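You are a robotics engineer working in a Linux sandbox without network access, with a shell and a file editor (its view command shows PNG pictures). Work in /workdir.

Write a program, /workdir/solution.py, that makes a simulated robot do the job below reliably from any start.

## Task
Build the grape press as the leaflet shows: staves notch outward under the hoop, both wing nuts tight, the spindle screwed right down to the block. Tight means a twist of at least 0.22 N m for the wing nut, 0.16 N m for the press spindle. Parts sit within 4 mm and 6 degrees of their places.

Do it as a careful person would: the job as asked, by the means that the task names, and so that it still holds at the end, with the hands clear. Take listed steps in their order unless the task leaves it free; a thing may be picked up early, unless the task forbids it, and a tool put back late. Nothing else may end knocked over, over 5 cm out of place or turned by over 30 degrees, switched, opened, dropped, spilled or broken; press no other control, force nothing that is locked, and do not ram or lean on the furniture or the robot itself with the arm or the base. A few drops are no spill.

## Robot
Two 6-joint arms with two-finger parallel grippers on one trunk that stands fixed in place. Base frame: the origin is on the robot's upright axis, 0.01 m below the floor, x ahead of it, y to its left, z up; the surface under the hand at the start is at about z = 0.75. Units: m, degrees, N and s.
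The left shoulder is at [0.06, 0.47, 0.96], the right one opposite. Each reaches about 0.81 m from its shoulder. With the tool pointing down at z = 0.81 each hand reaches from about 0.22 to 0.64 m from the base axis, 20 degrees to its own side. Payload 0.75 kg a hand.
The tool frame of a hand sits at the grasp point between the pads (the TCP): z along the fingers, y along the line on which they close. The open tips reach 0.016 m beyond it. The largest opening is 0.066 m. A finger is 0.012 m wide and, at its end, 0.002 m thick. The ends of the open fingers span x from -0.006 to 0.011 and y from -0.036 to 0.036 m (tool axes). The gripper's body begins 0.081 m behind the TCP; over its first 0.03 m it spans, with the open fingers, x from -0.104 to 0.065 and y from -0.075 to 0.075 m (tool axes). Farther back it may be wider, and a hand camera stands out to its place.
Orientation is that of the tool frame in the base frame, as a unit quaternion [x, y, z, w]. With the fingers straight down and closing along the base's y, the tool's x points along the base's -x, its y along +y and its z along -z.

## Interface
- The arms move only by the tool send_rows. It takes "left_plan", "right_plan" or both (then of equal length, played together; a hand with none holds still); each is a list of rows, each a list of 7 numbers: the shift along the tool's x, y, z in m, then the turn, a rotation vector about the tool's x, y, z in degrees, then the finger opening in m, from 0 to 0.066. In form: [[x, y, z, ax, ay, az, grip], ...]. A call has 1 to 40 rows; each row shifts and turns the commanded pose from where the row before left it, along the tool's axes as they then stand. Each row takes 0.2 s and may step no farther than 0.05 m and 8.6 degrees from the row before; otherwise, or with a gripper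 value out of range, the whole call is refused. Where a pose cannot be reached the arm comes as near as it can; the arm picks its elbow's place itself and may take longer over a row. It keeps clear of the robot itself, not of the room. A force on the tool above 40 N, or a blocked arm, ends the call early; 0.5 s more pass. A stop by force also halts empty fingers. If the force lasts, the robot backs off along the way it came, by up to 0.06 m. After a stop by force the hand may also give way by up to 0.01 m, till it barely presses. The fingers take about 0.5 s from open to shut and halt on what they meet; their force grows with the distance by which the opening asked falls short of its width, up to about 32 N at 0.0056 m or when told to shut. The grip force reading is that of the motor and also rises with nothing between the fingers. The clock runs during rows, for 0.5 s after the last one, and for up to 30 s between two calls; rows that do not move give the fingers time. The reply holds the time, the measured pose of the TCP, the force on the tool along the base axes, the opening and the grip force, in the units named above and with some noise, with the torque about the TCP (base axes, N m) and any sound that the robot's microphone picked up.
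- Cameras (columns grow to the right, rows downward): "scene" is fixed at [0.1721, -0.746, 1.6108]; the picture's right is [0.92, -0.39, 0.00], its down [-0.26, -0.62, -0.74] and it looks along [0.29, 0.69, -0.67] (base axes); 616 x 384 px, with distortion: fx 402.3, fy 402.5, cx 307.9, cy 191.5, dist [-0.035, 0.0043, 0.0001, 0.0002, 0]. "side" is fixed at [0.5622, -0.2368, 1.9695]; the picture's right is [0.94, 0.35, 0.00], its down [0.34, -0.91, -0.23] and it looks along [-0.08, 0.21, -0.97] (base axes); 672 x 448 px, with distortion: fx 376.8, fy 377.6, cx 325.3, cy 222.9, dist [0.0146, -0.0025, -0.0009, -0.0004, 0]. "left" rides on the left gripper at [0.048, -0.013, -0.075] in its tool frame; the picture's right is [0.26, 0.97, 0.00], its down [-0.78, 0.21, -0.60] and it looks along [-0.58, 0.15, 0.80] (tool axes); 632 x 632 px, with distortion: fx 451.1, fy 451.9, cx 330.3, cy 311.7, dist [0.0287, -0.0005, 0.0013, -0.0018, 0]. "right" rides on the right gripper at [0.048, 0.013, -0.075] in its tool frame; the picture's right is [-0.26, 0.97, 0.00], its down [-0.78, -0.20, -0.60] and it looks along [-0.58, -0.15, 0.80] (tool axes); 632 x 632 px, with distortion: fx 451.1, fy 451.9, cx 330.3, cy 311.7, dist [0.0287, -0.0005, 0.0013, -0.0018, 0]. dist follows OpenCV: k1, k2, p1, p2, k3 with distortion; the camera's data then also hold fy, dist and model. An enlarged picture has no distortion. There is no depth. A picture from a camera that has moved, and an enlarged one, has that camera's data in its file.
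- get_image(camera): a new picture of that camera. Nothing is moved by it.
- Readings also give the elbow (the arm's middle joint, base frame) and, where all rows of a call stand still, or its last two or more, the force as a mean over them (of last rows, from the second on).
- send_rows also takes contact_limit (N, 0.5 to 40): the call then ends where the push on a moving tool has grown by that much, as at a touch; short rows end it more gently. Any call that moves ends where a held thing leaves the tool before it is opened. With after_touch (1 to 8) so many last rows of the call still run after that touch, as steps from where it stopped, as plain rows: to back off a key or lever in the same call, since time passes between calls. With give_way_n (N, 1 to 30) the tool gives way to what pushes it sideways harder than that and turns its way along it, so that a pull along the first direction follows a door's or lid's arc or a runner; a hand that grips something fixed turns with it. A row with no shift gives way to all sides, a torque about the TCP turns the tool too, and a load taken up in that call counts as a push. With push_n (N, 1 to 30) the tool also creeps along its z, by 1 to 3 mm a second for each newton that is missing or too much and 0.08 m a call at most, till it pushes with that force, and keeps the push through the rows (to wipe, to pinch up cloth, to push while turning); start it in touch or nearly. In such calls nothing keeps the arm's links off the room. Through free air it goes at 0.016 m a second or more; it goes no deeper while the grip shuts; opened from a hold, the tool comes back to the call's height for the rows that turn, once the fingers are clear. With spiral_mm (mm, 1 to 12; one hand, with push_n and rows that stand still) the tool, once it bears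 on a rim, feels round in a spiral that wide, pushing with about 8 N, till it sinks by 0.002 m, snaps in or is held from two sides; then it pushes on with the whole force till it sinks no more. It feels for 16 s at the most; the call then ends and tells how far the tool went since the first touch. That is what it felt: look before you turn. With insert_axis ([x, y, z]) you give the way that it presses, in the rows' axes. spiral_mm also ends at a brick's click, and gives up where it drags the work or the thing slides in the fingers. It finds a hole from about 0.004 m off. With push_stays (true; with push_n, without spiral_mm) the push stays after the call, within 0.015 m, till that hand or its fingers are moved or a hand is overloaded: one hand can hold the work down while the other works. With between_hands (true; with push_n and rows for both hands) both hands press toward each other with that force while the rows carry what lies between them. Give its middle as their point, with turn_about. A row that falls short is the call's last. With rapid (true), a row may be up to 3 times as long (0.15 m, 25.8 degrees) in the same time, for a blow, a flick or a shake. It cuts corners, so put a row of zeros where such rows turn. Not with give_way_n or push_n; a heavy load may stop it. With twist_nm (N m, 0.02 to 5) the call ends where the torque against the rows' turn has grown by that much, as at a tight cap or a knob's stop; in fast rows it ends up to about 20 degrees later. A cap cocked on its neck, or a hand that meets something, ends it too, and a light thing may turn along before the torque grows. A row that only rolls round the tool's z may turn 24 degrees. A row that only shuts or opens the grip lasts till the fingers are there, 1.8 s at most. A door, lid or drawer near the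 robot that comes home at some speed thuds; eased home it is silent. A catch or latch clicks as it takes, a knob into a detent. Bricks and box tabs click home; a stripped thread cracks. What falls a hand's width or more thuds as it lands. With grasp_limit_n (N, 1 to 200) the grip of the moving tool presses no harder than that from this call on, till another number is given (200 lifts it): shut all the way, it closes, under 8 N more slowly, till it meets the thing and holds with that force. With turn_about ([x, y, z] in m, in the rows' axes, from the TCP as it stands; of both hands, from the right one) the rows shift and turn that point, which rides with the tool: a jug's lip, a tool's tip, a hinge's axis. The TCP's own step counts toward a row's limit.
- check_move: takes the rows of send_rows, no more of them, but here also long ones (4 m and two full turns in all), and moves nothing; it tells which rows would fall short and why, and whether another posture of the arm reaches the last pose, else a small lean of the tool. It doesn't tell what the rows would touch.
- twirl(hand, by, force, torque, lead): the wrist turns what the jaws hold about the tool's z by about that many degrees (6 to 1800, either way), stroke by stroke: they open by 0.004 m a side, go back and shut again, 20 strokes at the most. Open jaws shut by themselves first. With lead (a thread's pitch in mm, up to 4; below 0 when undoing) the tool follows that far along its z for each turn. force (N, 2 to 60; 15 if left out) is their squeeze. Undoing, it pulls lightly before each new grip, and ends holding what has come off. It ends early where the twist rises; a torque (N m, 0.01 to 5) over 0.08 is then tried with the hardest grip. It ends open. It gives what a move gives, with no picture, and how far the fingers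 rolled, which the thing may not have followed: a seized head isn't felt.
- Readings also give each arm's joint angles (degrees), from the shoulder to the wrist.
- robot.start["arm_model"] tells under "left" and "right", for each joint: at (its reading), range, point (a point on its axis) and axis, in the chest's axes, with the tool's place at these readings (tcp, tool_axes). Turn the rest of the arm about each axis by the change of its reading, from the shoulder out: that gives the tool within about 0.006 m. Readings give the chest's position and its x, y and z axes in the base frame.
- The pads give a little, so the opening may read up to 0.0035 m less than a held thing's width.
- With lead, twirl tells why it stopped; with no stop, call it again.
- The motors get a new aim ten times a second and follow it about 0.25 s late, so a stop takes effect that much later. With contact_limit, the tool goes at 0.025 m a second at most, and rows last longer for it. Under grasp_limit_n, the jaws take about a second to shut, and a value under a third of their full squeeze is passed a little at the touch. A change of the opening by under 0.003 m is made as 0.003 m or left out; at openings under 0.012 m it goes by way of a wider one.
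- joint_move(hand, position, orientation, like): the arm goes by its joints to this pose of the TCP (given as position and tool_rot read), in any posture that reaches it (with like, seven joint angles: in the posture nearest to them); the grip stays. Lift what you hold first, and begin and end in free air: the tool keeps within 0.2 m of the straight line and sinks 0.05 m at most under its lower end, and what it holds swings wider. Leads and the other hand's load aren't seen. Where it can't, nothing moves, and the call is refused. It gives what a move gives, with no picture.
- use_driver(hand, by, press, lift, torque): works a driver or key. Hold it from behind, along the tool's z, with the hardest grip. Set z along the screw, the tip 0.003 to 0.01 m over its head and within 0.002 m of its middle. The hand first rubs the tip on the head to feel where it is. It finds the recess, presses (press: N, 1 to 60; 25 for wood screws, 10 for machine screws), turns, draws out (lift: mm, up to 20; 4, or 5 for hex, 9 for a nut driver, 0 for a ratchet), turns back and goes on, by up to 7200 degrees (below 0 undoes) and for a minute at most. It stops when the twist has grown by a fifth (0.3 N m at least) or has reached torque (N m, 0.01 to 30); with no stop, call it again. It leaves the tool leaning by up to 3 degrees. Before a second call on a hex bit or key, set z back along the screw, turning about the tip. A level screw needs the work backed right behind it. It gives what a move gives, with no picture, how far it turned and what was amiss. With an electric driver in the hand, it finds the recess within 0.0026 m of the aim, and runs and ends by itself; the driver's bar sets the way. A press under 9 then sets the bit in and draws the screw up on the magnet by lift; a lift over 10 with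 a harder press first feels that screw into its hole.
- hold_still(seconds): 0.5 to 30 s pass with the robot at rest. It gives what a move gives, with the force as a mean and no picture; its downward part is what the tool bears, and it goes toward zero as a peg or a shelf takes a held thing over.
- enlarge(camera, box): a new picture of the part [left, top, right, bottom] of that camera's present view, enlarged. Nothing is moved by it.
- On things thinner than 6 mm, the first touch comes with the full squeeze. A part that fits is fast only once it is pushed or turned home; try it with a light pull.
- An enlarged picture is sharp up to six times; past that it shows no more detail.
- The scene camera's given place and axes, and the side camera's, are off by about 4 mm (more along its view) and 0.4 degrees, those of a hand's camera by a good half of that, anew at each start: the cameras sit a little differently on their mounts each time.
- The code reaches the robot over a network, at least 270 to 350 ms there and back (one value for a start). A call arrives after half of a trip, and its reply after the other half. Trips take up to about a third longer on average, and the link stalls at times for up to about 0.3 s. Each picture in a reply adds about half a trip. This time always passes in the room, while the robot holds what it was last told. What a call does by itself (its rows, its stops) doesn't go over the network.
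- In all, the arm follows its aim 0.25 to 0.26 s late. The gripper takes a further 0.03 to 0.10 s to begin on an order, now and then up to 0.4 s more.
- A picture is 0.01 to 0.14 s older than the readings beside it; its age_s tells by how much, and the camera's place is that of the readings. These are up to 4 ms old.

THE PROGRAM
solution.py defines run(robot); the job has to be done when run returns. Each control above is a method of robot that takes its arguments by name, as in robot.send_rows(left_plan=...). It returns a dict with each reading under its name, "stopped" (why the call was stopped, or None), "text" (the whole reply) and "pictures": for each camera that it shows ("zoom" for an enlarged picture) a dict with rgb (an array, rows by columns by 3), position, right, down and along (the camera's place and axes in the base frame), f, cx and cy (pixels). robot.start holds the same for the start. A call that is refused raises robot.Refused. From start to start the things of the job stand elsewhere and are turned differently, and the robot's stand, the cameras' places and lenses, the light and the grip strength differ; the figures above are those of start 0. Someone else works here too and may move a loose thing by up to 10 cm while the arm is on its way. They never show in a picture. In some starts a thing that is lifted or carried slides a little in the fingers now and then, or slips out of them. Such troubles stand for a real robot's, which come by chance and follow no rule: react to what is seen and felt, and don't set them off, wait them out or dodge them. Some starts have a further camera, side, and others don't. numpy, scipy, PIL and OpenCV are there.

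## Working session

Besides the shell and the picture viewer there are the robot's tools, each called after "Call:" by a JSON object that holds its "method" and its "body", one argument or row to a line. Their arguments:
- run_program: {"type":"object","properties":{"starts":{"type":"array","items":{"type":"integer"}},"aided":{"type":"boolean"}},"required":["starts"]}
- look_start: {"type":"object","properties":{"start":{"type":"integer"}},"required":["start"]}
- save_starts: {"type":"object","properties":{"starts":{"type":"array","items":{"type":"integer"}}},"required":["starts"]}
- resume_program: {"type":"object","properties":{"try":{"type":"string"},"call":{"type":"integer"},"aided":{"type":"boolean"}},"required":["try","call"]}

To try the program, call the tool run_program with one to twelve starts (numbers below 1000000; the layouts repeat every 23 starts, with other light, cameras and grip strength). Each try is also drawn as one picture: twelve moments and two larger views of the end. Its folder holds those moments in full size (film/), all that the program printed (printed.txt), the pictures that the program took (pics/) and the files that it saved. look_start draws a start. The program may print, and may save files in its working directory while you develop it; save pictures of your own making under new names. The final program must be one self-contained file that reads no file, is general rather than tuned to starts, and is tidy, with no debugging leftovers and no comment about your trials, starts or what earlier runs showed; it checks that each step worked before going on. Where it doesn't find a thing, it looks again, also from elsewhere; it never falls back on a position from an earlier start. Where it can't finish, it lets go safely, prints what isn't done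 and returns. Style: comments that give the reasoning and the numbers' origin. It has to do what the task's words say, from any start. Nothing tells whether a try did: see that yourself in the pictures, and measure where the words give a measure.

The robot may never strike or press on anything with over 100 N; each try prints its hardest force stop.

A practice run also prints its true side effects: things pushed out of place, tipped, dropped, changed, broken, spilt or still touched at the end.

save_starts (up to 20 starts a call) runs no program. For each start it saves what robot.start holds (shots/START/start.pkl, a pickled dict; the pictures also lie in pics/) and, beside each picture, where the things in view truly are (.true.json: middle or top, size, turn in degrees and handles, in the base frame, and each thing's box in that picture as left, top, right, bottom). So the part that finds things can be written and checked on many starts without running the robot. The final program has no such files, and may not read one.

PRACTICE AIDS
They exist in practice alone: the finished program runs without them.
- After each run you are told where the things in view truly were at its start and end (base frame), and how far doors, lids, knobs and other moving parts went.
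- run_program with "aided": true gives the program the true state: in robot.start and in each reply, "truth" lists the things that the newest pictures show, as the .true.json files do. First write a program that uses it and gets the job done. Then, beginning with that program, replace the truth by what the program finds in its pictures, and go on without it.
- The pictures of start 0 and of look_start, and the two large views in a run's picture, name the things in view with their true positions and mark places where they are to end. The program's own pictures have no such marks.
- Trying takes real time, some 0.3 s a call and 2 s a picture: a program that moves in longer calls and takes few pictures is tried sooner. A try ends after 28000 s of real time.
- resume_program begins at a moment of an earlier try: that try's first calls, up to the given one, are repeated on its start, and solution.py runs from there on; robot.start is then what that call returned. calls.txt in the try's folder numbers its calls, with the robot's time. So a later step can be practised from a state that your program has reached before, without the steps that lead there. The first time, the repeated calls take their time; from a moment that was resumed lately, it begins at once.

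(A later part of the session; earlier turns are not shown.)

```bash
cd /workdir; cat src/p2_vision.py src/p3_arm.py
```

```text
# ---------------------------------------------------------------------------------------------
# Seeing. A "body" is a pair (mesh, pose).
# ---------------------------------------------------------------------------------------------

def hidden(points, bodies):
    """Which points lie behind a body; both are given in the camera's frame."""
    out = np.zeros(len(points), bool)
    rays = points / norm(points, axis=1, keepdims=True)
    for mesh, pose in bodies:
        middle = apply(pose, mesh.middle)
        near = np.flatnonzero(~out & (middle @ middle - (rays @ middle) ** 2 < mesh.radius ** 2))
        if len(near):
            quads, normals = mesh.quads @ pose[:3, :3].T + place_of(pose), mesh.normals @ pose[:3, :3].T
            plane = (normals * quads[:, 0]).sum(1)
            quads, normals, plane = (np.float32(a[plane < 0]) for a in (quads, normals, plane))
            some = np.float32(points[near])
            behind = some @ normals.T < plane - 0.2
            for side in np.cross(quads, np.roll(quads, -1, 1)).transpose(1, 2, 0):
                behind &= some @ side <= 0
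            out[near] = behind.any(1)
    return out


class View:
    """A picture without distortion, and the pose of its camera."""

    def __init__(self, picture):
        self.rgb, self.f = np.ascontiguousarray(picture['rgb'], np.uint8), picture['f']
        self.centre = np.array([picture['cx'], picture['cy']])
        self.size = np.array(self.rgb.shape[1::-1])
        self.free = np.full(self.rgb.shape[:2], 255, np.uint8)  # 0 where the robot is in the way
        if picture.get('dist') is not None:
            lens, ideal = (np.array([[self.f, 0, self.centre[0]], [0, fy, self.centre[1]], [0, 0, 1]])
                           for fy in (picture.get('fy', self.f), self.f))
            self.rgb, self.free = (cv2.undistort(image, lens, np.array(picture['dist'], float), None, ideal)
                                   for image in (self.rgb, self.free))
        self.free = cv2.erode(self.free // 255, np.ones((11, 11)), borderValue=0)
        self.pose = shift(1000 * np.array(picture['position']))
        axes = np.c_[picture['right'], picture['down'], picture['along']]
        self.pose[:3, :3] = Rotation.from_matrix(axes).as_matrix()
        # The logarithm makes edges independent of the light; the 60 keeps dark grain out.
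        self.image = np.log(cv2.GaussianBlur(np.float32(self.rgb), (0, 0), 0.8) + 60)
        self.maps, self.blockers = {}, []  # blockers: bodies of the robot

    def pixels(self, seen):
        """Pixels of points in the camera's frame."""
        return seen[..., :2] / np.maximum(seen[..., 2:], 1) * self.f + self.centre

    def project(self, points):
        return self.pixels(apply(inv(self.pose), points))

    def shows(self, pixels):
        column, row = np.clip(pixels, 0, self.size - 1).astype(int).T
        return self.free[row, column] > 0

    def blot(self, points, margin):
        """Ignore what lies behind a convex piece of the robot."""
        hull = cv2.convexHull(np.int32(np.clip(self.project(points), -20000, 20000)))
        cv2.fillConvexPoly(self.free, hull, 0)
        cv2.polylines(self.free, [hull], True, 0, 2 * margin)

    def outline(self, bodies, others=(), spacing=6):
        """Points on the bodies' visible edges, so many pixels apart, and the edges' normals in the picture."""
        to_camera = inv(self.pose)
        seen = [(mesh, to_camera @ pose) for mesh, pose in [*bodies, *others, *self.blockers]]
        ends = []
        for mesh, pose in seen[:len(bodies)]:
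            eye = place_of(inv(pose)) - mesh.edges[:, :1]
            first, second = ((eye * mesh.edges[:, 2:]).sum(2) > 0).T
            ends.append(mesh.edges[(first != second) | (mesh.sharp & first), :2] @ pose[:3, :3].T + place_of(pose))
        ends = np.concatenate(ends)
        ends = ends[ends[..., 2].max(1) > 25]
        for near, far in (ends[:, 0], ends[:, 1]), (ends[:, 1], ends[:, 0]):  # cut 20 mm before the lens
            cut = near[:, 2] < 20
            near[cut] += (far - near)[cut] * (20 - near[cut, 2:]) / (far - near)[cut, 2:]
        along = self.pixels(ends[:, 1]) - self.pixels(ends[:, 0])
        length = norm(along, axis=1) + 1e-9
        marks = np.arange(spacing / 2, length.sum() - 1e-6, spacing)
        edge = np.searchsorted(np.cumsum(length), marks)
        back = (np.cumsum(length)[edge] - marks) / length[edge]
        share = np.c_[back, 1 - back] / ends[edge, :, 2]  # even steps in the picture, not in space
        points = (ends[edge] * share[..., None]).sum(1) / share.sum(1, keepdims=True)
        normals = (along / length[:, None])[edge, ::-1] * [1, -1]
        keep = np.flatnonzero(self.shows(self.pixels(points)))
        keep = keep[~hidden(points[keep], seen)]
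        return apply(self.pose, points[keep]), normals[keep]

    def slopes(self, points, normals, frame):
        """Pixels that outline points go along their normals for each mm or degree of a twist in a frame."""
        seen = apply(inv(self.pose), points)
        slope = np.c_[normals, -(normals * seen[:, :2]).sum(1) / seen[:, 2]] * self.f / seen[:, 2:]
        slope = slope @ self.pose[:3, :3].T @ frame[:3, :3]
        return np.c_[slope, np.radians(np.cross(apply(inv(frame), points), slope))]

    def match(self, points, normals, reach):
        """How far along its normal each outline point has an edge, and how clear that is (0 to 1)."""
        steps = np.arange(-reach - 2, reach + 3)
        line = self.project(points)[:, None] + normals[:, None] * steps[:, None]
        beside = normals[:, None, ::-1] * [2, -2]
        profile = sum(cv2.remap(self.image, np.float32(line + k * beside), None, cv2.INTER_LINEAR,
                                borderMode=cv2.BORDER_REPLICATE) for k in (-1, 0, 1)) / 3
        change = norm(profile[:, 2:] - profile[:, :-2], axis=2)
        before, here, after, steps = change[:, :-2], change[:, 1:-1], change[:, 2:], steps[2:-2]
        peak = (here > before) & (here >= after) & self.shows(line[:, 2:-2]).T
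        best = (peak * here / (here + 0.08) * np.exp(-0.5 * (steps / (0.6 * reach)) ** 2)).argmax(1)
        before, here, after, peak = (a[np.arange(len(best)), best] for a in (before, here, after, peak))
        between = np.clip(0.5 * (before - after) / np.minimum(before - 2 * here + after, -1e-9), -0.5, 0.5)
        return steps[best] + between, peak * here ** 2 / (here ** 2 + 0.06 ** 2)

    def edge_maps(self, slack):
        """For eight directions: how clear an edge lies within so many pixels (0 to 100; 25 if unseen)."""
        if not self.maps:
            dx, dy = (cv2.Sobel(self.image, cv2.CV_32F, *order, scale=0.25) for order in ((1, 0), (0, 1)))
            xx, xy, yy = (cv2.GaussianBlur(a @ np.ones(3, np.float32), (0, 0), 1)
                          for a in (dx * dx, dx * dy, dy * dy))
            even, odd = np.array([xx - yy, 2 * xy]) / (xx + yy + 0.05 ** 2)
            self.maps[0] = [np.uint8(100 * np.maximum(even * np.cos(a) + odd * np.sin(a), 0) ** 2)
                            for a in np.arange(8, dtype=np.float32) * np.pi / 4]
        if slack not in self.maps:
            disc = cv2.getStructuringElement(cv2.MORPH_ELLIPSE, (2 * slack + 1,) * 2)
            self.maps[slack] = np.where(self.free, [cv2.dilate(m * self.free, disc) for m in self.maps[0]], 25)
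        return self.maps[slack]

    def spots(self, points, moves):
        """For each move (row) and point (column), the number of its pixel."""
        seen = np.float32((inv(self.pose) @ moves)[:, :3]).transpose(1, 0, 2) @ np.float32(
            np.c_[points, np.ones(len(points))].T)
        scale = np.float32(self.f) / np.maximum(seen[2], 1)
        column, row = (np.int32(np.clip(seen[k] * scale + np.float32(self.centre[k] + 0.5), 0, int(self.size[k]) - 1))
                       for k in (0, 1))
        return row * int(self.size[0]) + column

    def score(self, points, normals, moves, slack):
        """For each move of an outline, the sum of the edge maps under it."""
        layer = np.int32(np.round(heading(normals) / 22.5) % 8 * self.size.prod())
        return self.edge_maps(slack).take(self.spots(points, moves) + layer).sum(1)


# move: takes the bodies to where they are seen. sureness: the inverse covariance of that move,
# as a twist in the frame. support: the share of the outline on edges. count: its points in view.
Fit = namedtuple('Fit', 'move sureness support count')


def refine(views, bodies, frame, doubt, others=(), move=np.eye(4), reaches=(6, 4, 3, 2, 2)):
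    """Lay the bodies' outline on the nearest edges. doubt: how far they may be off, as a twist in the frame."""
    prior = np.diag(1 / np.square(doubt, dtype=float))
    for reach in reaches:
        found = []
        for view in views:
            points, normals = view.outline([(mesh, move @ pose) for mesh, pose in bodies], others, 5)
            if len(points):
                found.append((view.slopes(points, normals, frame), *view.match(points, normals, reach)))
        if not found:
            return Fit(move, np.zeros((6, 6)), 0, 0)
        slopes, offsets, clear = map(np.concatenate, zip(*found))
        so_far, step = untwist(inv(frame) @ move @ frame), np.zeros(6)
        for _ in range(6):
            miss = offsets - slopes @ step
            weighted = slopes.T * clear / (1 + (4 * miss / reach) ** 2)
            step = np.linalg.solve(weighted @ slopes + prior, weighted @ offsets - prior @ so_far)
        move = frame @ twist(step) @ inv(frame) @ move
    return Fit(move, weighted @ slopes, np.mean(clear * (abs(miss) < 1)), len(miss))


def locate(views, bodies, frame, span, doubt, others=(), tries=3):
    """Search a grid of twists, span to either side, for the bodies, and refine the best few."""
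    sparse = [view.outline(bodies, others, 5) for view in views]
    every = sum(len(points) for points, _ in sparse) // 200 + 1
    sparse = [(view, points[::every], normals[::every])
              for view, (points, normals) in zip(views, sparse) if len(points)]
    if not sparse:
        return Fit(np.eye(4), np.zeros((6, 6)), 0, 0)
    pace = np.sqrt(np.mean(np.concatenate([view.slopes(*outline, frame) for view, *outline in sparse]) ** 2, 0))
    for slack in (2, 3, 4, 6, 9, 14, 20):
        halves = np.int32(np.multiply(span, pace) / (1.5 * slack) + 0.5)
        if np.prod(2 * halves + 1.0) < 20000:
            break
    cells = np.indices(2 * halves + 1).reshape(6, -1).T - halves
    moves = frame @ twist(cells / (halves + 0.5) * span) @ inv(frame)
    score = sum(view.score(*outline, moves, slack) for view, *outline in sparse)
    fits = []
    while len(fits) < tries and (score.any() or not fits):
        best = score.argmax()
        score[abs(cells - cells[best]).max(1) <= 1] = 0
        fits.append(refine(views, bodies, frame, doubt, others, moves[best], (2 * slack + 2, slack + 3, 4, 3)))
    best = max(fits, key=lambda fit: (fit.support - 0.15) * np.sqrt(fit.count))
    return refine(views, bodies, frame, doubt, others, best.move, (3, 2, 2))


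# ---------------------------------------------------------------------------------------------
# The hand, in the tool frame: from the task's figures and the fingers' outline in its camera
# ---------------------------------------------------------------------------------------------

WIDE_OPEN = 66
STRADDLE, LET_GO = 14, 4  # how much wider than a thing the fingers open to take it, and to leave it
TIP = np.array([3, 0, 15])  # the fingers' inner faces lean by 6 degrees, so they pinch at their ends


def finger_loft(side, gap):
    root = [(-22.4, 5.7, -40), (15.9, 4.5, -25), (15.9, 21.1, -25), (-22.4, 27.1, -40)]
    end = [(-2, 0, 16.2), (8, 0, 16.6), (8, 1.7, 16.6), (-2, 1.7, 16.2)]
    loft = np.array([root, end, [np.mean(end, 0)] * 4])
    return ((loft + gap / 2 * Y) * [1, side, 1])[:, ::side]


KNUCKLE = Mesh([slab([(-22.4, -40), (-28, -75), (28, -75), (26, -42), (23, -34), (15.9, -27)], 12.75) + 17.25 * Y])
FINGER_DOTS = Mesh([finger_loft(1, 0)]).dots(3)
FINGER_DOTS = np.concatenate([FINGER_DOTS[FINGER_DOTS[:, 2] > 0], Mesh([finger_loft(1, 0)]).dots(7),
                              KNUCKLE.dots(12)])
# Rail, camera, a housing opposite the camera with its bracket, and the wrist.
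PALM = Mesh([cuboid(-35, 28, -75, 75, -105, -75), cuboid(31, 65, -28, 28, -100, -75),
             cuboid(-112, -62, -23, 23, -140, -92), cuboid(-62, -35, -13, 13, -140, -105),
             cuboid(-40, 28, -28, 28, -225, -105)])
PALM_DOTS = PALM.dots(16)
LINK = Mesh([lathe([(0, -20), (32, -20), (32, 310), (0, 310)], n=8)])  # upper arm or forearm
LINK_DOTS = LINK.dots(30)


def hand_dots(gap):
    finger = FINGER_DOTS + gap / 2 * Y
    return np.concatenate([finger, finger * [1, -1, 1], PALM_DOTS])


def aimed(point, way, tilt):
    """The tool with its fingertips at a point, leaning by tilt so that they point that way, camera below."""
    return shift(point) @ yaw(way) @ turn(np.multiply.outer(180 - tilt, Y)) @ shift(-TIP)


# ---------------------------------------------------------------------------------------------
# An arm
# ---------------------------------------------------------------------------------------------

# From joint to joint with the arm straight up, as robot.start["arm_model"] has them.
LINKS = [(0, 0, 0), (0, 0, 0), (59.55, 0, 300), (0, 0, 200), (0, 0, 100), (0, 0, 199.7)]
# Waist, shoulder, elbow, forearm roll, wrist pitch, wrist roll. The elbow and the wrist keep
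# off straight, where the robot's force reading and its own solving for the joints go wild.
LOWEST = np.array([-100, -65, 38, -150, 11, -168])
HIGHEST = np.array([100, 66, 160, 150, 104, 168])
PARKED = np.array([-25, -35, 105, 0, 80, 0])
PRESS_LEAD = 0.3  # degrees at the shoulder for a newton at the tool
STALL = 4.5  # the lead, in degrees, at which the shoulder's motor has no more to give
SAG = np.array([0, -1.2, -0.2, 0, -0.1, 0])  # the lead with which a stop leaves the joints
ROW_GRAIN = np.array([0.1] * 3 + [0.01] * 3)  # the robot rounds a row to this
# How far the readings may be off: the arm's stand (a twist), its joints, its camera's mount.
FAULT_SIZES = np.array([25, 25, 25, 1, 1, 1.5] + [1, 1, 1, 3, 3, 3] + [3, 3, 4, 0.3, 0.3, 0.3])


class Arm:
    """Knows where its tool truly is at given joint readings, and brings the joints to given readings."""

    def __init__(self, robot, name):
        self.robot, self.name, self.side = robot, name, 1 if name == 'left' else -1
        self.shoulder = np.array([60, 470 * self.side, 960])
        self.faults = np.zeros(18)
        self.sightings = []  # (joints, camera pose, frame, weights) from pictures of the press
        self.drag = np.zeros((2, 6))  # what the joints lag beyond the figures in lead(), either way
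        self.ways = np.zeros(6)  # which way each went last
        self.held, self.in_hand = None, None  # a thing, and its pose in the tool frame
        self.opening = WIDE_OPEN
        self.read(robot.start)
        self.command = self.nominal(self.joints)
        self.mount = inv(self.command) @ View(robot.start['pictures'][name]).pose

    # Kinematics

    def chain(self, joints):
        """The frames of the six joints, from the shoulder; the last is the tool."""
        roll, pose, frames = -self.side * Z, np.eye(4), []
        for link, axis, angle in zip(LINKS, (roll, Y, Y, roll, Y, roll), np.moveaxis(joints, -1, 0)):
            pose = pose @ shift(link) @ turn(np.multiply.outer(angle, axis))
            frames.append(pose)
        return np.array(frames)

    def nominal(self, joints):
        """The tool pose that the robot reads, and is to be told, at these joint readings."""
        return shift(self.shoulder) @ self.chain(joints)[-1]

    def frames(self, joints, faults=None):
        faults = self.faults if faults is None else faults
        return shift(self.shoulder) @ twist(faults[:6]) @ self.chain(joints + faults[6:12])

    @property
    def tool(self):
        return self.frames(self.joints)[-1]

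    def camera(self, joints, faults=None):
        faults = self.faults if faults is None else faults
        return self.frames(joints, faults)[-1] @ self.mount @ twist(faults[12:])

    def solve(self, tools):
        """The joint readings (elbow up, wrist bent down) for true tool poses; too far off gives a straight elbow."""
        tools = inv(shift(self.shoulder) @ twist(self.faults[:6])) @ tools
        wrist = apply(tools, np.negative(LINKS[5]))
        upper, fore, crook = norm(LINKS[2]), LINKS[3][2] + LINKS[4][2], np.arctan2(LINKS[2][0], LINKS[2][2])
        bend = np.arccos(np.clip(((wrist ** 2).sum(-1) - upper ** 2 - fore ** 2) / (2 * upper * fore), -1, 1))
        shoulder = np.degrees(np.arctan2(norm(wrist[..., :2], axis=-1), wrist[..., 2]) - crook
                              - np.arctan2(fore * np.sin(bend), upper + fore * np.cos(bend)))
        waist, elbow = heading(wrist), np.degrees(bend + crook)
        rest = turn(np.multiply.outer(-shoulder - elbow, Y)) @ yaw(-waist) @ tools
        joints = [-self.side * waist, shoulder, elbow, -self.side * heading(rest[..., :3, 2]), lean(rest),
                  -self.side * heading(rest[..., 2, :3] * [-1, 1, 1])]
        return np.stack(joints, -1) - self.faults[6:12]

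    def line(self, start, end, step):
        """Joint readings along the straight way between two tool poses, the first left out."""
        way = untwist(inv(start) @ end)
        count = int(max(norm(way[:3]), 4 * norm(way[3:])) / step) + 1
        return self.solve(start @ twist(np.linspace(0, 1, count + 1)[1:, None] * way))

    # Readings and calibration

    def read(self, reply):
        def get(what):
            return np.array(reply[f'{self.name}_{what}'], float)
        # The joints are read to 0.1 degrees, which is 1 mm at the tool; its place is read finer.
        joints = np.delete(get('joint angles'), 2)
        places = place_of(self.nominal(joints + np.vstack([np.zeros(6), 0.01 * np.eye(6)])))
        slopes = (places[1:] - places[0]) / 0.01
        self.joints = joints + slopes @ np.linalg.solve(slopes.T @ slopes + 10 * np.eye(3),
                                                        1000 * get('position') - places[0])
        self.gap, self.torque = 1000 * get('finger_gap'), get('torque')
        self.stopped = reply.get('stopped')

    def look(self):
        view = View(self.robot.get_image(camera=self.name)['pictures'][self.name])
        view.pose, view.joints = self.camera(self.joints), self.joints
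        for side in (-1, 1):
            view.blot(apply(self.tool, finger_loft(side, self.gap).reshape(-1, 3)), 7)
            view.blot(apply(self.tool, (KNUCKLE.corners + self.gap / 2 * Y) * [1, side, 1]), 7)
        return view

    def bodies(self):
        frames = self.frames(self.joints)
        fingers = Mesh([finger_loft(side, self.gap) for side in (-1, 1)])
        return [(LINK, frames[1]), (LINK, frames[2]), (PALM, frames[5]), (fingers, frames[5]),
                (KNUCKLE, frames[5] @ shift(self.gap / 2 * Y)), (KNUCKLE, frames[5] @ shift(-(self.gap / 2 + 34.5) * Y))]

    def sight(self, view, fit, frame):
        """Note where a picture of the press shows the camera to be."""
        # No one picture counts for more than 0.3 mm and 0.07 degrees, which the readings are good for.
        spread = inv(fit.sureness + 1e-6 * np.eye(6)) + np.diag([0.3] * 3 + [0.07] * 3) ** 2
        self.sightings.append((view.joints, inv(fit.move) @ view.pose, frame, np.linalg.cholesky(inv(spread)).T))

    def calibrate(self):
        """Find the constant faults that best explain the sightings; gives how far each is then off, in spreads."""
        joints, cameras, frames, weights = map(np.array, zip(*self.sightings))

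        def misses(faults):
            off = untwist(inv(frames) @ self.camera(joints, faults) @ inv(cameras) @ frames)
            return (weights @ off[..., None])[..., 0]

        prior = np.diag(1 / FAULT_SIZES ** 2)
        for tolerance in (30, 10, 4, 4, 4):
            miss = misses(self.faults)
            slopes = np.array([(misses(self.faults + step) - miss).ravel() for step in 0.01 * np.eye(18)]) / 0.01
            weighted = slopes / np.repeat(1 + (norm(miss, axis=1) / tolerance) ** 2, 6)
            self.faults = self.faults + np.linalg.solve(weighted @ slopes.T + prior,
                                                        -prior @ self.faults - weighted @ miss.ravel())
        return norm(misses(self.faults), axis=1)

    # Moving

    def burden(self, joints, kg):
        """The lead that the shoulder needs to lift. It grows with how far out elbow, wrist and tool are."""
        frames = self.chain(joints)
        elbow, wrist, tool = (place_of(frames[[2, 4, 5]]) * frames[0][..., :3, 0]).sum(-1) / 1000
        return 5.8 * wrist - 1.7 * elbow + (1 + 4.7 * kg) * tool - 0.37

    def lead(self, burden, ways):
        """By how much the command must lead each joint to keep it moving that way (-1 to 1).

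        The figures are the gaps between command and reading after slow moves through free air.
        """
        up = np.array([-0.13, -burden, -0.55, -0.06, -0.3, -0.03]) + self.drag[0]
        down = np.array([0.13, -burden / 7, -0.1, 0.06, -0.05, 0.03]) + self.drag[1]
        return (up + down) / 2 + (down - up) / 2 * ways

    def send(self, commands, opening=None, **limits):
        """Play rows through the given poses, as the robot reads them. False if the call was stopped."""
        self.opening = self.opening if opening is None else float(np.clip(opening, 0, WIDE_OPEN))
        rows = []
        for command in commands:
            way = untwist(inv(self.command) @ command)
            count = int(max(norm(way[:3]) / 49, norm(way[3:]) / 8.5)) + 1  # a row's limits
            for pose in self.command @ twist(np.linspace(0, 1, count + 1)[1:, None] * way):
                step = np.round(untwist(inv(self.command) @ pose) / ROW_GRAIN) * ROW_GRAIN
                self.command = self.command @ twist(step)
                rows.append([*(step[:3] / 1000).tolist(), *step[3:].tolist(), self.opening / 1000])
        for first in range(0, len(rows), 40):
            self.read(self.robot.send_rows(**{f'{self.name}_plan': rows[first:first + 40]}, **limits))
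            if self.stopped:
                self.command = self.nominal(self.joints + SAG)
                return False
        return True

    def follow(self, path, opening=None, press=0, **limits):
        """Take the joints through a list of readings, leading each by its friction.

        press: newtons with which the shoulder is to bear down beyond that, where something holds it up.
        """
        # In a small move, a joint that stays keeps most of its lead: taking it back jolts the others.
        small = abs(path[-1] - self.joints).max() < 2
        commands, before, ways = [], self.joints, np.clip(self.ways, -0.7, 0.7) * small
        ways[1] = 1 if press else ways[1]
        for joints, burden in zip(path, self.burden(np.array(path), self.held.kind.kg if self.held else 0)):
            push = np.tanh((joints - before) / 0.08)
            ways = ways * (1 - abs(push)) + push
            lead = self.lead(burden, ways) + [0, press * PRESS_LEAD, 0, 0, 0, 0]
            if not commands and len(path) > 1:  # take up the slack first, so that all joints start together
                commands.append(before + lead)
            # Near its stall the shoulder lifts only slowly, and sticks unless the elbow jiggles it.
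            spare, rise = STALL - burden, max(before[1] - joints[1], 0)
            for step in np.linspace(before, joints, int(rise / max(0.4, 2 * spare - 0.5)) + 2)[1:]:
                jiggle = 0.4 * (-1) ** len(commands) if spare < 0.8 and rise > 0.4 else 0
                commands.append(step + lead + [0, 0, jiggle, 0, 0, 0])
            before = joints
        self.ways = ways
        # The still row at the end lets the arm come to rest before it is read.
        return self.send(self.nominal(np.array(commands + [before + lead])), opening, **limits)

    def travel(self, path, opening=None):
        """Follow a path through free air, and learn from where the joints end how much they lag."""
        arrived = self.follow(path, opening)
        if arrived:
            lag = (path[-1] - self.joints) / 2
            # The shoulder's two ways lie far apart and are learnt one by one.
            share = np.ones((2, 6))
            share[:, 1] = self.ways[1] < -0.9, self.ways[1] > 0.9
            self.drag = np.clip(self.drag + share * lag, -1.3, 1)
        return arrived

    def error(self, tool, point):
        """What the tool lacks to a pose: the shift of a point of it, and the turn, in base axes."""
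        return np.r_[apply(tool, point) - apply(self.tool, point), untwist(tool @ inv(self.tool))[3:]]

    def nudge(self, tool, point, slack):
        """Joint readings that put a point of the tool over its place, within slack in height and angle.

        Shoulder and elbow stick and jerk, so they are left alone where waist and wrist can do it.
        """
        slopes = np.array([self.error(pose, point) for pose in self.frames(self.joints + 0.1 * np.eye(6))[5]]) / 0.1
        weights, error = np.array([20, 20, 1 / slack[0]] + [1 / slack[1]] * 3), self.error(tool, point)
        for moving in ([0, 3, 4, 5], [0, 1, 3, 4, 5]):
            step = np.zeros(6)
            step[moving] = np.linalg.lstsq((slopes[moving] * weights).T, error * weights, rcond=None)[0]
            if norm((error - step @ slopes) * weights) < 1 and abs(step).max() < 3:
                return self.joints + step
        return self.solve(tool)

    def settle(self, tool, point=TIP, within=(1, 2, 1), tries=8):
        """Nudge the tool to a pose till a point of it is within so much sideways, in height and in angle."""
        for attempt in range(tries + 1):
            error = self.error(tool, point)
            if np.less([norm(error[:2]), abs(error[2]), norm(error[3:])], within).all():
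                return True
            if attempt < tries:
                far = norm(error * [1, 1, 1, 4, 4, 4]) > 10
                self.travel(self.line(self.tool, tool, 10) if far else
                            [self.nudge(tool, point, 0.7 * np.array(within[1:]))])
        return False

    def grip(self, opening, **limits):
        self.send([self.command] * 2, opening, **limits)

    def jump(self, joints):
        """Go by the joints, which also makes the commanded pose known."""
        self.command = self.nominal(joints)
        self.read(self.robot.joint_move(hand=self.name, position=(place_of(self.command) / 1000).tolist(),
                                        orientation=Rotation.from_matrix(self.command[:3, :3]).as_quat().tolist(),
                                        like=np.insert(joints, 2, 0).tolist()))


def in_reach(joints, give=0):
    return ((joints > LOWEST - give) & (joints < HIGHEST + give / 2)).all(-1)


def sweep(stops, arm):
    """Joint readings from stop to stop, about a row apart, starting and ending gently."""
    fine = np.concatenate([np.linspace(a, b, 30) for a, b in zip(stops, stops[1:])])
    poses = arm.nominal(fine)
    steps = untwist(inv(poses[:-1]) @ poses[1:])
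    rows = np.r_[0, np.cumsum(np.maximum(norm(steps[:, :3], axis=1) / 42, norm(steps[:, 3:], axis=1) / 8) + 1e-9)]
    count = int(rows[-1] + 2.4)
    pace = np.minimum(1, np.minimum(np.arange(count) + 1, count - np.arange(count)) / 2.5)
    marks = np.cumsum(pace) / pace.sum() * rows[-1]
    return np.array([np.interp(marks, rows, joint) for joint in fine.T]).T
```

```bash
cd /workdir; cat src/p4_plan.py src/p5_find.py
```

```text
# ---------------------------------------------------------------------------------------------
# Planning. Costs have no unit: about 1 is "a little awkward", infinite is "can't be done".
# ---------------------------------------------------------------------------------------------

AMPLE = 25  # room enough for fast moves, in which the soft arm is off its path by up to 15 mm
RUNG = 15  # between the heights of a way up
REGRASP_COST = 8
STEPS_UP = shift(np.outer([0, 25], Z))  # the hand comes and goes from straight above
# Dots stand farther apart behind the fingertips, and a wrong angle tells more there.
HAND_SLACK = np.clip(0.07 * (16 - hand_dots(0)[:, 2]), 0, 6)


def room(points, things, slack=0):
    """For each thing (row) and each set of points (column), their distance, up to AMPLE."""
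    out = np.full((len(things), len(points)), float(AMPLE))
    points, slack = np.float32(points), np.broadcast_to(slack, points.shape[:2])
    low, high = points.min((0, 1)), points.max((0, 1))
    for gaps, thing in zip(out, things):
        mesh = thing.kind.mesh
        if norm(thing.middle - np.clip(thing.middle, low, high)) < mesh.radius + AMPLE:
            local = apply(np.float32(inv(thing.pose)), points)
            near = (abs(local - np.float32(mesh.middle)) < np.ptp(mesh.corners, axis=0) / 2 + AMPLE).all(-1)
            apart = np.min([distance(solid, *local[near].T) for solid in thing.kind.solids], 0)
            if thing.kind is STAVE and thing.seat is not None:
                apart += 4  # loose in its pocket, its top gives way by that much to a fingertip
            np.minimum.at(gaps, np.nonzero(near)[0], apart - slack[near])
    return out


def strain(joints, give=0):
    """The cost of postures near a straight elbow or wrist, or near the end of the wrist's roll."""
    excess = [(60 - joints[..., 2]) / 12, (35 - joints[..., 4]) / 12, (abs(joints[..., 5]) - 145) / 15]
    return np.where(in_reach(joints, give), (np.maximum(excess, 0) ** 2).sum(0), np.inf)


def crowding(gap):
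    return np.where(gap > 1, (5 / np.maximum(gap, 1)) ** 2, np.inf)


def grasp_cost(arm, tools, kg=0, give=0):
    """The cost of pinching from above with a level closing line, and of lifting from there; obstacles aside."""
    cost = np.full(tools.shape[:-2], np.inf)
    fair = (tools[..., 2, 2] < -0.1 + 0.02 * give) & (abs(tools[..., 2, 1]) < 0.14 + 0.02 * give)
    fair &= norm(apply(tools, np.negative(LINKS[5])) - arm.shoulder, axis=-1) < 640  # saves time
    if fair.any():
        # The camera sees a held thing best from below the fingers, with the tool leaning by some 30 degrees.
        tilt = np.degrees(np.arctan2(-tools[fair][:, 2, 0], -tools[fair][:, 2, 2]))
        joints = arm.solve(tools[fair])
        heavy = np.maximum(arm.burden(joints, kg) - (STALL - 1), 0) / 0.3
        cost[fair] = strain(joints, give) + ((tilt - 30) / 35) ** 2 + heavy ** 2
    return cost


def grasps_of(kind):
    """Tool poses in a thing's frame, all round each pinch, and their widths."""
    tools, widths = [], []
    for (point, line, width), sign in itertools.product(kind.pinches, (1, -1)):
        tools.append(aimed(point, heading(sign * line) - 90, np.arange(-180, 180, 10)))
        widths += [width] * len(tools[-1])
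    return np.concatenate(tools), np.array(widths)


def way_up(arm, tool, foot=TIP):
    """Joint readings that take a point of the tool, the foot of what it holds, straight up rung by rung.

    Where the elbow would have to straighten, the tool leans back about that point instead: a degree
    gains some 4 mm. High up, where that no longer helps, the shoulder alone lifts on.
    """
    wrist = apply(tool, np.negative(LINKS[5]))
    shoulder = arm.shoulder + arm.faults[:3]
    leans = turn(np.outer(np.arange(0, 25, 0.25), apply(yaw(heading(wrist - shoulder)), -Y)), apply(tool, foot))
    rises = np.arange(20)[:, None] * RUNG * Z
    near = norm(apply(leans, wrist) + rises[:, None] - shoulder, axis=2) < max(587, norm(wrist - shoulder) + 2)
    joints = arm.solve(shift(rises) @ leans[near.argmax(1)] @ tool)
    last = int(np.cumprod((near.any(1) & in_reach(joints, 8))[1:]).sum())
    joints[last:] = joints[last]
    joints[last:, 1] -= np.arange(20 - last) * np.degrees(RUNG / norm(place_of(tool) - shoulder))
    return joints


# One carry: the tool's pose in the thing's frame, the pinch's width, where the thing is to go,
# and the number of that goal (None for a spot on the table).
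Carry = namedtuple('Carry', 'cost arm grasp width target goal')


class Scene:
    """What stands where, and which moves that leaves."""

    def __init__(self, arms, base):
        self.arms, self.base, self.things = arms, base, [base]
        self.table = base.pose[2, 3]

    def others(self, *left_out):
        held = [arm.held for arm in self.arms]
        return [thing for thing in self.things if thing not in left_out and thing not in held]

    def bodies(self, *left_out):
        return [thing.body for thing in self.others(*left_out)]

    def leeway(self, arm, joints):
        """For each posture, the room round forearm, open hand and what it holds."""
        frames = arm.frames(joints)
        dots = [hand_dots(arm.gap), apply(arm.in_hand, arm.held.kind.dots)] if arm.held else [hand_dots(WIDE_OPEN)]
        points = np.concatenate([apply(frames[5], np.concatenate(dots)), apply(frames[2], LINK_DOTS)], 1)
        return np.minimum(room(points, self.others()).min(0), points[..., 2].min(1) - self.table)

    def route(self, arm, tool):
        """Joint readings that take the arm to a tool pose: up as far as needed, across, and down."""
        up, down = (way_up(arm, end, place_of(arm.in_hand) if arm.held else TIP) for end in (arm.tool, tool))
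        # Along the way the arm needs to be no freer than it ever gets above its ends.
        free = [self.leeway(arm, way) for way in (up, down)]
        needed = min(AMPLE, *(gaps.max() for gaps in free)) - 2
        first, last = (np.flatnonzero(gaps > needed)[::2] for gaps in free)
        for i, j in sorted(itertools.product(first, last), key=lambda pair: sum(pair) + max(pair)):
            across = sweep([up[i], down[j]], arm)
            if self.leeway(arm, np.linspace(up[i], down[j], 2 * len(across))).min() > needed - 1:
                return np.concatenate([up[1:i + 1], across, down[:j][::-1]])
        return np.concatenate([up[1:], sweep([up[-1], PARKED, down[-1]], arm), down[-2::-1]])

    def obstacle_cost(self, arm, grasp, opening, kind, pose, others):
        points = apply(STEPS_UP @ pose @ grasp, hand_dots(min(opening, WIDE_OPEN)))
        own = room(points, [Thing(kind, pose)], HAND_SLACK / 2).min()
        if min(own, (points[0, :, 2] - HAND_SLACK).min() - self.table) < -0.5:
            return np.inf
        return float(crowding(room(points, others, HAND_SLACK).min()))

    def spots(self, thing):
        """Poses on free patches of the table, within easy reach, in which a thing can be set down."""
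        places = np.array([(x, y, self.table + 10) for x in range(290, 600, 30) for y in range(-420, 421, 30)])
        size = norm(thing.kind.mesh.corners[:, :2], axis=1).max() + (25 if thing.kind is SPINDLE else 0)
        disc = np.concatenate([apply(yaw(np.arange(0, 360, 15)), r * X) for r in np.linspace(5, size + 30, 5)])
        gaps = [room(places[:, None] + rings, self.others(thing)).min(0) for rings in (disc * size / (size + 30), disc)]
        reach = norm([places - arm.shoulder for arm in self.arms], axis=2)
        cost = crowding(gaps[0] / 3) + crowding(gaps[1] + 30) * 50 + np.maximum(240 + size - places[:, 0], 0) / 10
        chosen = []
        for wanted in (reach.max(0), reach[0], reach[1]) * 2:  # handy for both arms, for the left, for the right
            best = np.argmin(cost + ((wanted - 480) / 80) ** 2)
            if np.isfinite(cost[best]):
                chosen.append(places[best] - 10 * Z)
            cost = np.where(norm(places - places[best], axis=1) < 70, np.inf, cost)
        rests = [thing.kind.rests[0]]
        if thing.rest is not None and abs(lean(thing.rest) - lean(rests[0])) > 45 and thing.kind is not SPINDLE:
            rests.append(thing.rest)
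        turns = yaw(np.arange(0, 360 if lean(np.array(rests)).max() > 10 else thing.kind.period or 1, 15))
        return np.array([shift(place) @ way @ rest for place in chosen for way in turns for rest in rests]
                        ).reshape(-1, 4, 4)

    def plan(self, thing, goals, goal_costs=0, limit=np.inf):
        """The first carry of the cheapest way to get a thing to one of the goals, or None.

        Costs start out without obstacles; those of the best way are filled in until it stays the best.
        """
        others, kg = self.others(thing), thing.kind.kg
        holder = next((arm for arm in self.arms if arm.held is thing), None)
        grasps, widths = grasps_of(thing.kind)
        if holder:  # the grasp it has counts as one more, and may go a little past the limits
            grasps, widths = np.concatenate([grasps, inv(holder.in_hand)[None]]), np.r_[widths, holder.gap]
        first_spot = 1 + len(goals)
        best = None
        for regrasp in (False, True):
            if regrasp and limit < REGRASP_COST + np.min(goal_costs):
                break
            poses = np.concatenate([thing.pose[None], goals] + ([self.spots(thing)] if regrasp else []))
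            cost = np.stack([grasp_cost(arm, poses[:, None] @ grasps, kg) for arm in self.arms], 1)  # pose, arm, grasp
            if holder:
                cost[0], cost[..., -1] = np.inf, np.inf
                cost[:, self.arms.index(holder), -1] = np.r_[0, grasp_cost(holder, poses[1:] @ grasps[-1], kg, 6)]
            cost[1:first_spot] += np.reshape(goal_costs, (-1, 1, 1))
            if thing.kind in (NUT, SPINDLE):  # the goals are turns about the thread; the first stroke must be long
                blocked = [np.isinf(np.roll(cost[1:first_spot], k, 0)) for k in range(1, len(goals) // 3 + 1)]
                cost[1:first_spot] += 20 * np.maximum.accumulate(blocked).mean(0) ** 2
            checked = {(0, self.arms.index(holder), len(grasps) - 1)} if holder else set()
            while True:
                last = cost[1:first_spot].min(0)
                onward = np.r_[np.inf, np.zeros(len(goals)), REGRASP_COST + (cost[first_spot:] + last).min((1, 2))]
                total = cost[0] + cost + onward[:, None, None]
                stop, arm, grasp = np.unravel_index(total.argmin(), total.shape)
                if total.min() >= limit:
                    break
                nodes = [(0, arm, grasp), (stop, arm, grasp)]
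                if stop >= first_spot:
                    second = np.unravel_index((cost[stop] + last).argmin(), last.shape)
                    nodes += [(stop, *second), (1 + cost[1:first_spot, second[0], second[1]].argmin(), *second)]
                if checked.issuperset(nodes):
                    limit = total.min()
                    best = Carry(limit, self.arms[arm], grasps[grasp], widths[grasp], poses[stop],
                                 stop - 1 if stop < first_spot else None)
                    break
                for node in set(nodes) - checked:
                    opening = widths[node[2]] + (LET_GO if 0 < node[0] < first_spot else STRADDLE)
                    cost[node] += self.obstacle_cost(self.arms[node[1]], grasps[node[2]], opening, thing.kind,
                                                     poses[node[0]], others)
                    checked.add(node)
        return best

    def pocket_costs(self, pockets):
        """For each set of filled pockets (as bits), the least cost of filling the rest.

        Staves that are in get in the hand's way at the other pockets, so the order matters.
        """
        staves = [Thing(STAVE, pocket, pocket) for pocket in pockets]
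        fixed = [thing for thing in self.things if thing.kind is not STAVE]
        grasps, widths = grasps_of(STAVE)
        loose = np.array([thing.middle for thing in self.things if thing.kind is STAVE])
        filled = (np.arange(256)[:, None] >> np.arange(8)) % 2 == 1
        step = np.full((256, 8), 1000.0)
        for arm, (k, stave) in itertools.product(self.arms, enumerate(staves)):
            # An arm that is far from the staves has to be handed each one.
            fetch = REGRASP_COST * np.mean(norm(loose - arm.shoulder, axis=1) > 700) / 2
            costs = fetch + grasp_cost(arm, stave.pose @ grasps)
            for g in np.flatnonzero(np.isfinite(costs)):
                points = apply(STEPS_UP @ stave.pose @ grasps[g], hand_dots(widths[g] + LET_GO))
                gaps = room(points, staves + fixed, HAND_SLACK).min(1)
                gap = np.minimum(np.where(filled, gaps[:8], AMPLE).min(1), gaps[8:].min())
                step[:, k] = np.minimum(step[:, k], costs[g] + crowding(gap))
        rest = np.zeros(256)
        for bits in range(254, -1, -1):
            rest[bits] = min(step[bits, k] + rest[bits | 1 << k] for k in np.flatnonzero(~filled[bits]))
        return rest

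    def viewpoints(self, arm, body, near):
        """Tool poses from which the hand's camera sees a body, the closest to it and to a posture first."""
        mesh, pose = body
        point = apply(pose, mesh.middle)
        ways = heading(point - arm.shoulder) + np.arange(-160, 161, 20)
        away, way, tilt = (a.ravel() for a in np.meshgrid([0, 40, 90, 160], ways, np.arange(-10, 71, 10)))
        tools = gazing(arm, point, max(140, 2.2 * mesh.radius + 50) + away, way, tilt)
        joints = arm.solve(tools)
        cost = strain(joints) / 2 + away / 50 + ((tilt - 25) / 30) ** 2 + abs(joints - near).max(1) / 40
        ends = np.linspace(0, 0.9, 10)[:, None]
        for k in np.argsort(cost)[:np.isfinite(cost).sum()]:
            sight = point + (place_of(tools[k] @ arm.mount) - point) * (1 - ends)
            blockers = [thing for thing in self.others() if thing.seat is None and norm(thing.middle - point) > 20]
            if self.leeway(arm, joints[k:k + 1])[0] >= AMPLE - 1 and room(sight[None], blockers).min(initial=9) > 5:
                yield tools[k]


def gazing(arm, point, away, way, tilt):
    """Tool poses with a point so far from the camera, in the upper half of its picture, clear of the fingers."""
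    seen = apply(arm.mount, np.multiply.outer(away, [0, -0.27, 0.96]))
    return aimed(point, way, tilt) @ shift(TIP - seen)


# ---------------------------------------------------------------------------------------------
# Finding the press, calibrating the arms on it, and finding the parts
# ---------------------------------------------------------------------------------------------

SEEN = 0.33  # the support from which a fit counts


def level(pose, height):
    return shift([*place_of(pose)[:2], height]) @ yaw(heading(pose[:3, 0]))


class Lookout:
    """Builds the scene from pictures and keeps it up to date."""

    def __init__(self, robot):
        self.robot = robot
        self.arms = [Arm(robot, name) for name in ('left', 'right')]
        self.fixed = [name for name in ('side', 'scene') if name in robot.start['pictures']]
        self.fixes = {name: np.eye(4) for name in self.fixed}  # from a fixed camera's given pose to its true one
        self.scene = None

    def go(self, arm, tool, opening=None):
        """Take an arm to a tool pose, with the other one out of the way."""
        for other in self.arms:
            if other is not arm:
                self.park(other)
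        self.drive(arm, tool, opening)

    def drive(self, arm, tool, opening=None):
        for _ in range(4):  # near a straight elbow, the joints' friction alone can stop a call
            if arm.travel(self.scene.route(arm, tool), opening):
                return
        raise Trouble(f'the {arm.name} arm keeps being stopped ({arm.stopped})')

    def park(self, arm):
        if abs(arm.joints - PARKED).max() > 8:
            self.drive(arm, arm.frames(PARKED)[5])
            arm.jump(PARKED)

    def picture(self, camera):
        view = View(self.robot.get_image(camera=camera)['pictures'][camera])
        view.pose = self.fixes[camera] @ view.pose
        return view

    def enlarged(self, camera, point, width):
        """A fixed camera's picture of a patch so wide round a point, or None if that is out of its view."""
        whole = View(self.robot.start['pictures'][camera])
        whole.pose = self.fixes[camera] @ whole.pose
        centre = whole.project(point)
        if (abs(centre - whole.size / 2) > whole.size / 2).any():
            return None
        share = np.clip(width * whole.f / norm(point - place_of(whole.pose)) / whole.size.min(), 1 / 6, 1)
        half = share * whole.size / 2
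        centre = np.clip(centre, half, whole.size - half)
        view = View(self.robot.enlarge(camera=camera, box=np.int32(np.r_[centre - half, centre + half]).tolist())
                    ['pictures']['zoom'])
        view.pose, view.blockers = self.fixes[camera] @ view.pose, self.arms[0].bodies() + self.arms[1].bodies()
        return view

    def find_base(self):
        for arm in self.arms:
            arm.travel(sweep([arm.joints, PARKED], arm))
            arm.jump(PARKED)
        guess = shift([540, 0, 745])  # before the robot, on a table at about 0.75 m, spout towards it
        fit = locate([self.picture(camera) for camera in self.fixed], [(BASE.mesh, guess)], guess,
                     [200, 260, 0, 0, 0, 25], [200, 200, 8, 0.2, 0.2, 25], tries=12)
        pose = fit.move @ guess
        self.scene = Scene(self.arms, Thing(BASE, level(pose, np.clip(pose[2, 3], 720, 770))))
        self.middle = self.scene.base.pose @ shift(80 * Z)
        for camera in self.fixed:
            view = self.enlarged(camera, place_of(self.middle), 330)
            fit = locate([view], [self.scene.base.body], self.middle, [20, 20, 0, 0, 0, 3], [15, 15, 15, 0.6, 0.6, 2])
            self.fixes[camera] = inv(fit.move)

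    def calibrate(self, arm):
        """Look at the press base from postures as unlike each other as can be had high above the table."""
        base = self.scene.base
        point = apply(base.pose, TRAY_TOP * Z)
        away, way, tilt, roll = (a.ravel() for a in np.meshgrid(
            [270, 350, 430], heading(point - arm.shoulder) + np.arange(-50, 51, 25), [25, 40, 55, 70], [0, -70, 70, 150]))
        tools = gazing(arm, point, away, way, tilt)
        sight = point - place_of(tools @ arm.mount)
        tools = turn(sight * (roll / away)[:, None], point) @ tools
        joints = arm.solve(tools)
        dots = apply(inv(base.pose) @ tools, hand_dots(WIDE_OPEN))
        # 50 mm over the studs and short of the leaflet: the uncalibrated hand may be 25 mm off.
        joints = joints[(strain(joints) < 1) & (dots[..., 2].min(1) > STUD_TOP + 50) & (dots[..., 0].max(1) < 90)]
        chosen = [joints[abs(joints[:, [3, 5]]).sum(1).argmin()]]
        while len(chosen) < 9:
            unlike = norm((joints[:, None] - chosen) * [3, 2, 1.5, 1, 1.5, 0.6], axis=2).min(1)
            chosen.append(joints[unlike.argmax()])
        views = []
        while chosen:
            joints = chosen.pop(abs(np.array(chosen) - arm.joints).max(1).argmin())
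            self.go(arm, arm.frames(joints)[5], WIDE_OPEN if len(chosen) % 2 else 50)
            views.append(arm.look())
            span = np.array([0, 0, 25, 10, 10, 9]) * (1 if len(arm.sightings) < 4 else 0.4)
            fit = locate(views[-1:], [base.body], views[-1].pose, span, [30, 30, 30, 9, 9, 9], tries=5)
            fit = refine(views[-1:], [base.body], self.middle, [50] * 6, move=fit.move, reaches=(2,))
            if fit.support > 0.45:
                arm.sight(views[-1], fit, self.middle)
                arm.calibrate()
        if len(arm.sightings) < 5 or np.median(arm.calibrate()) > 4:
            raise Trouble(f'the {arm.name} arm could not be calibrated on the press base')
        return views
```

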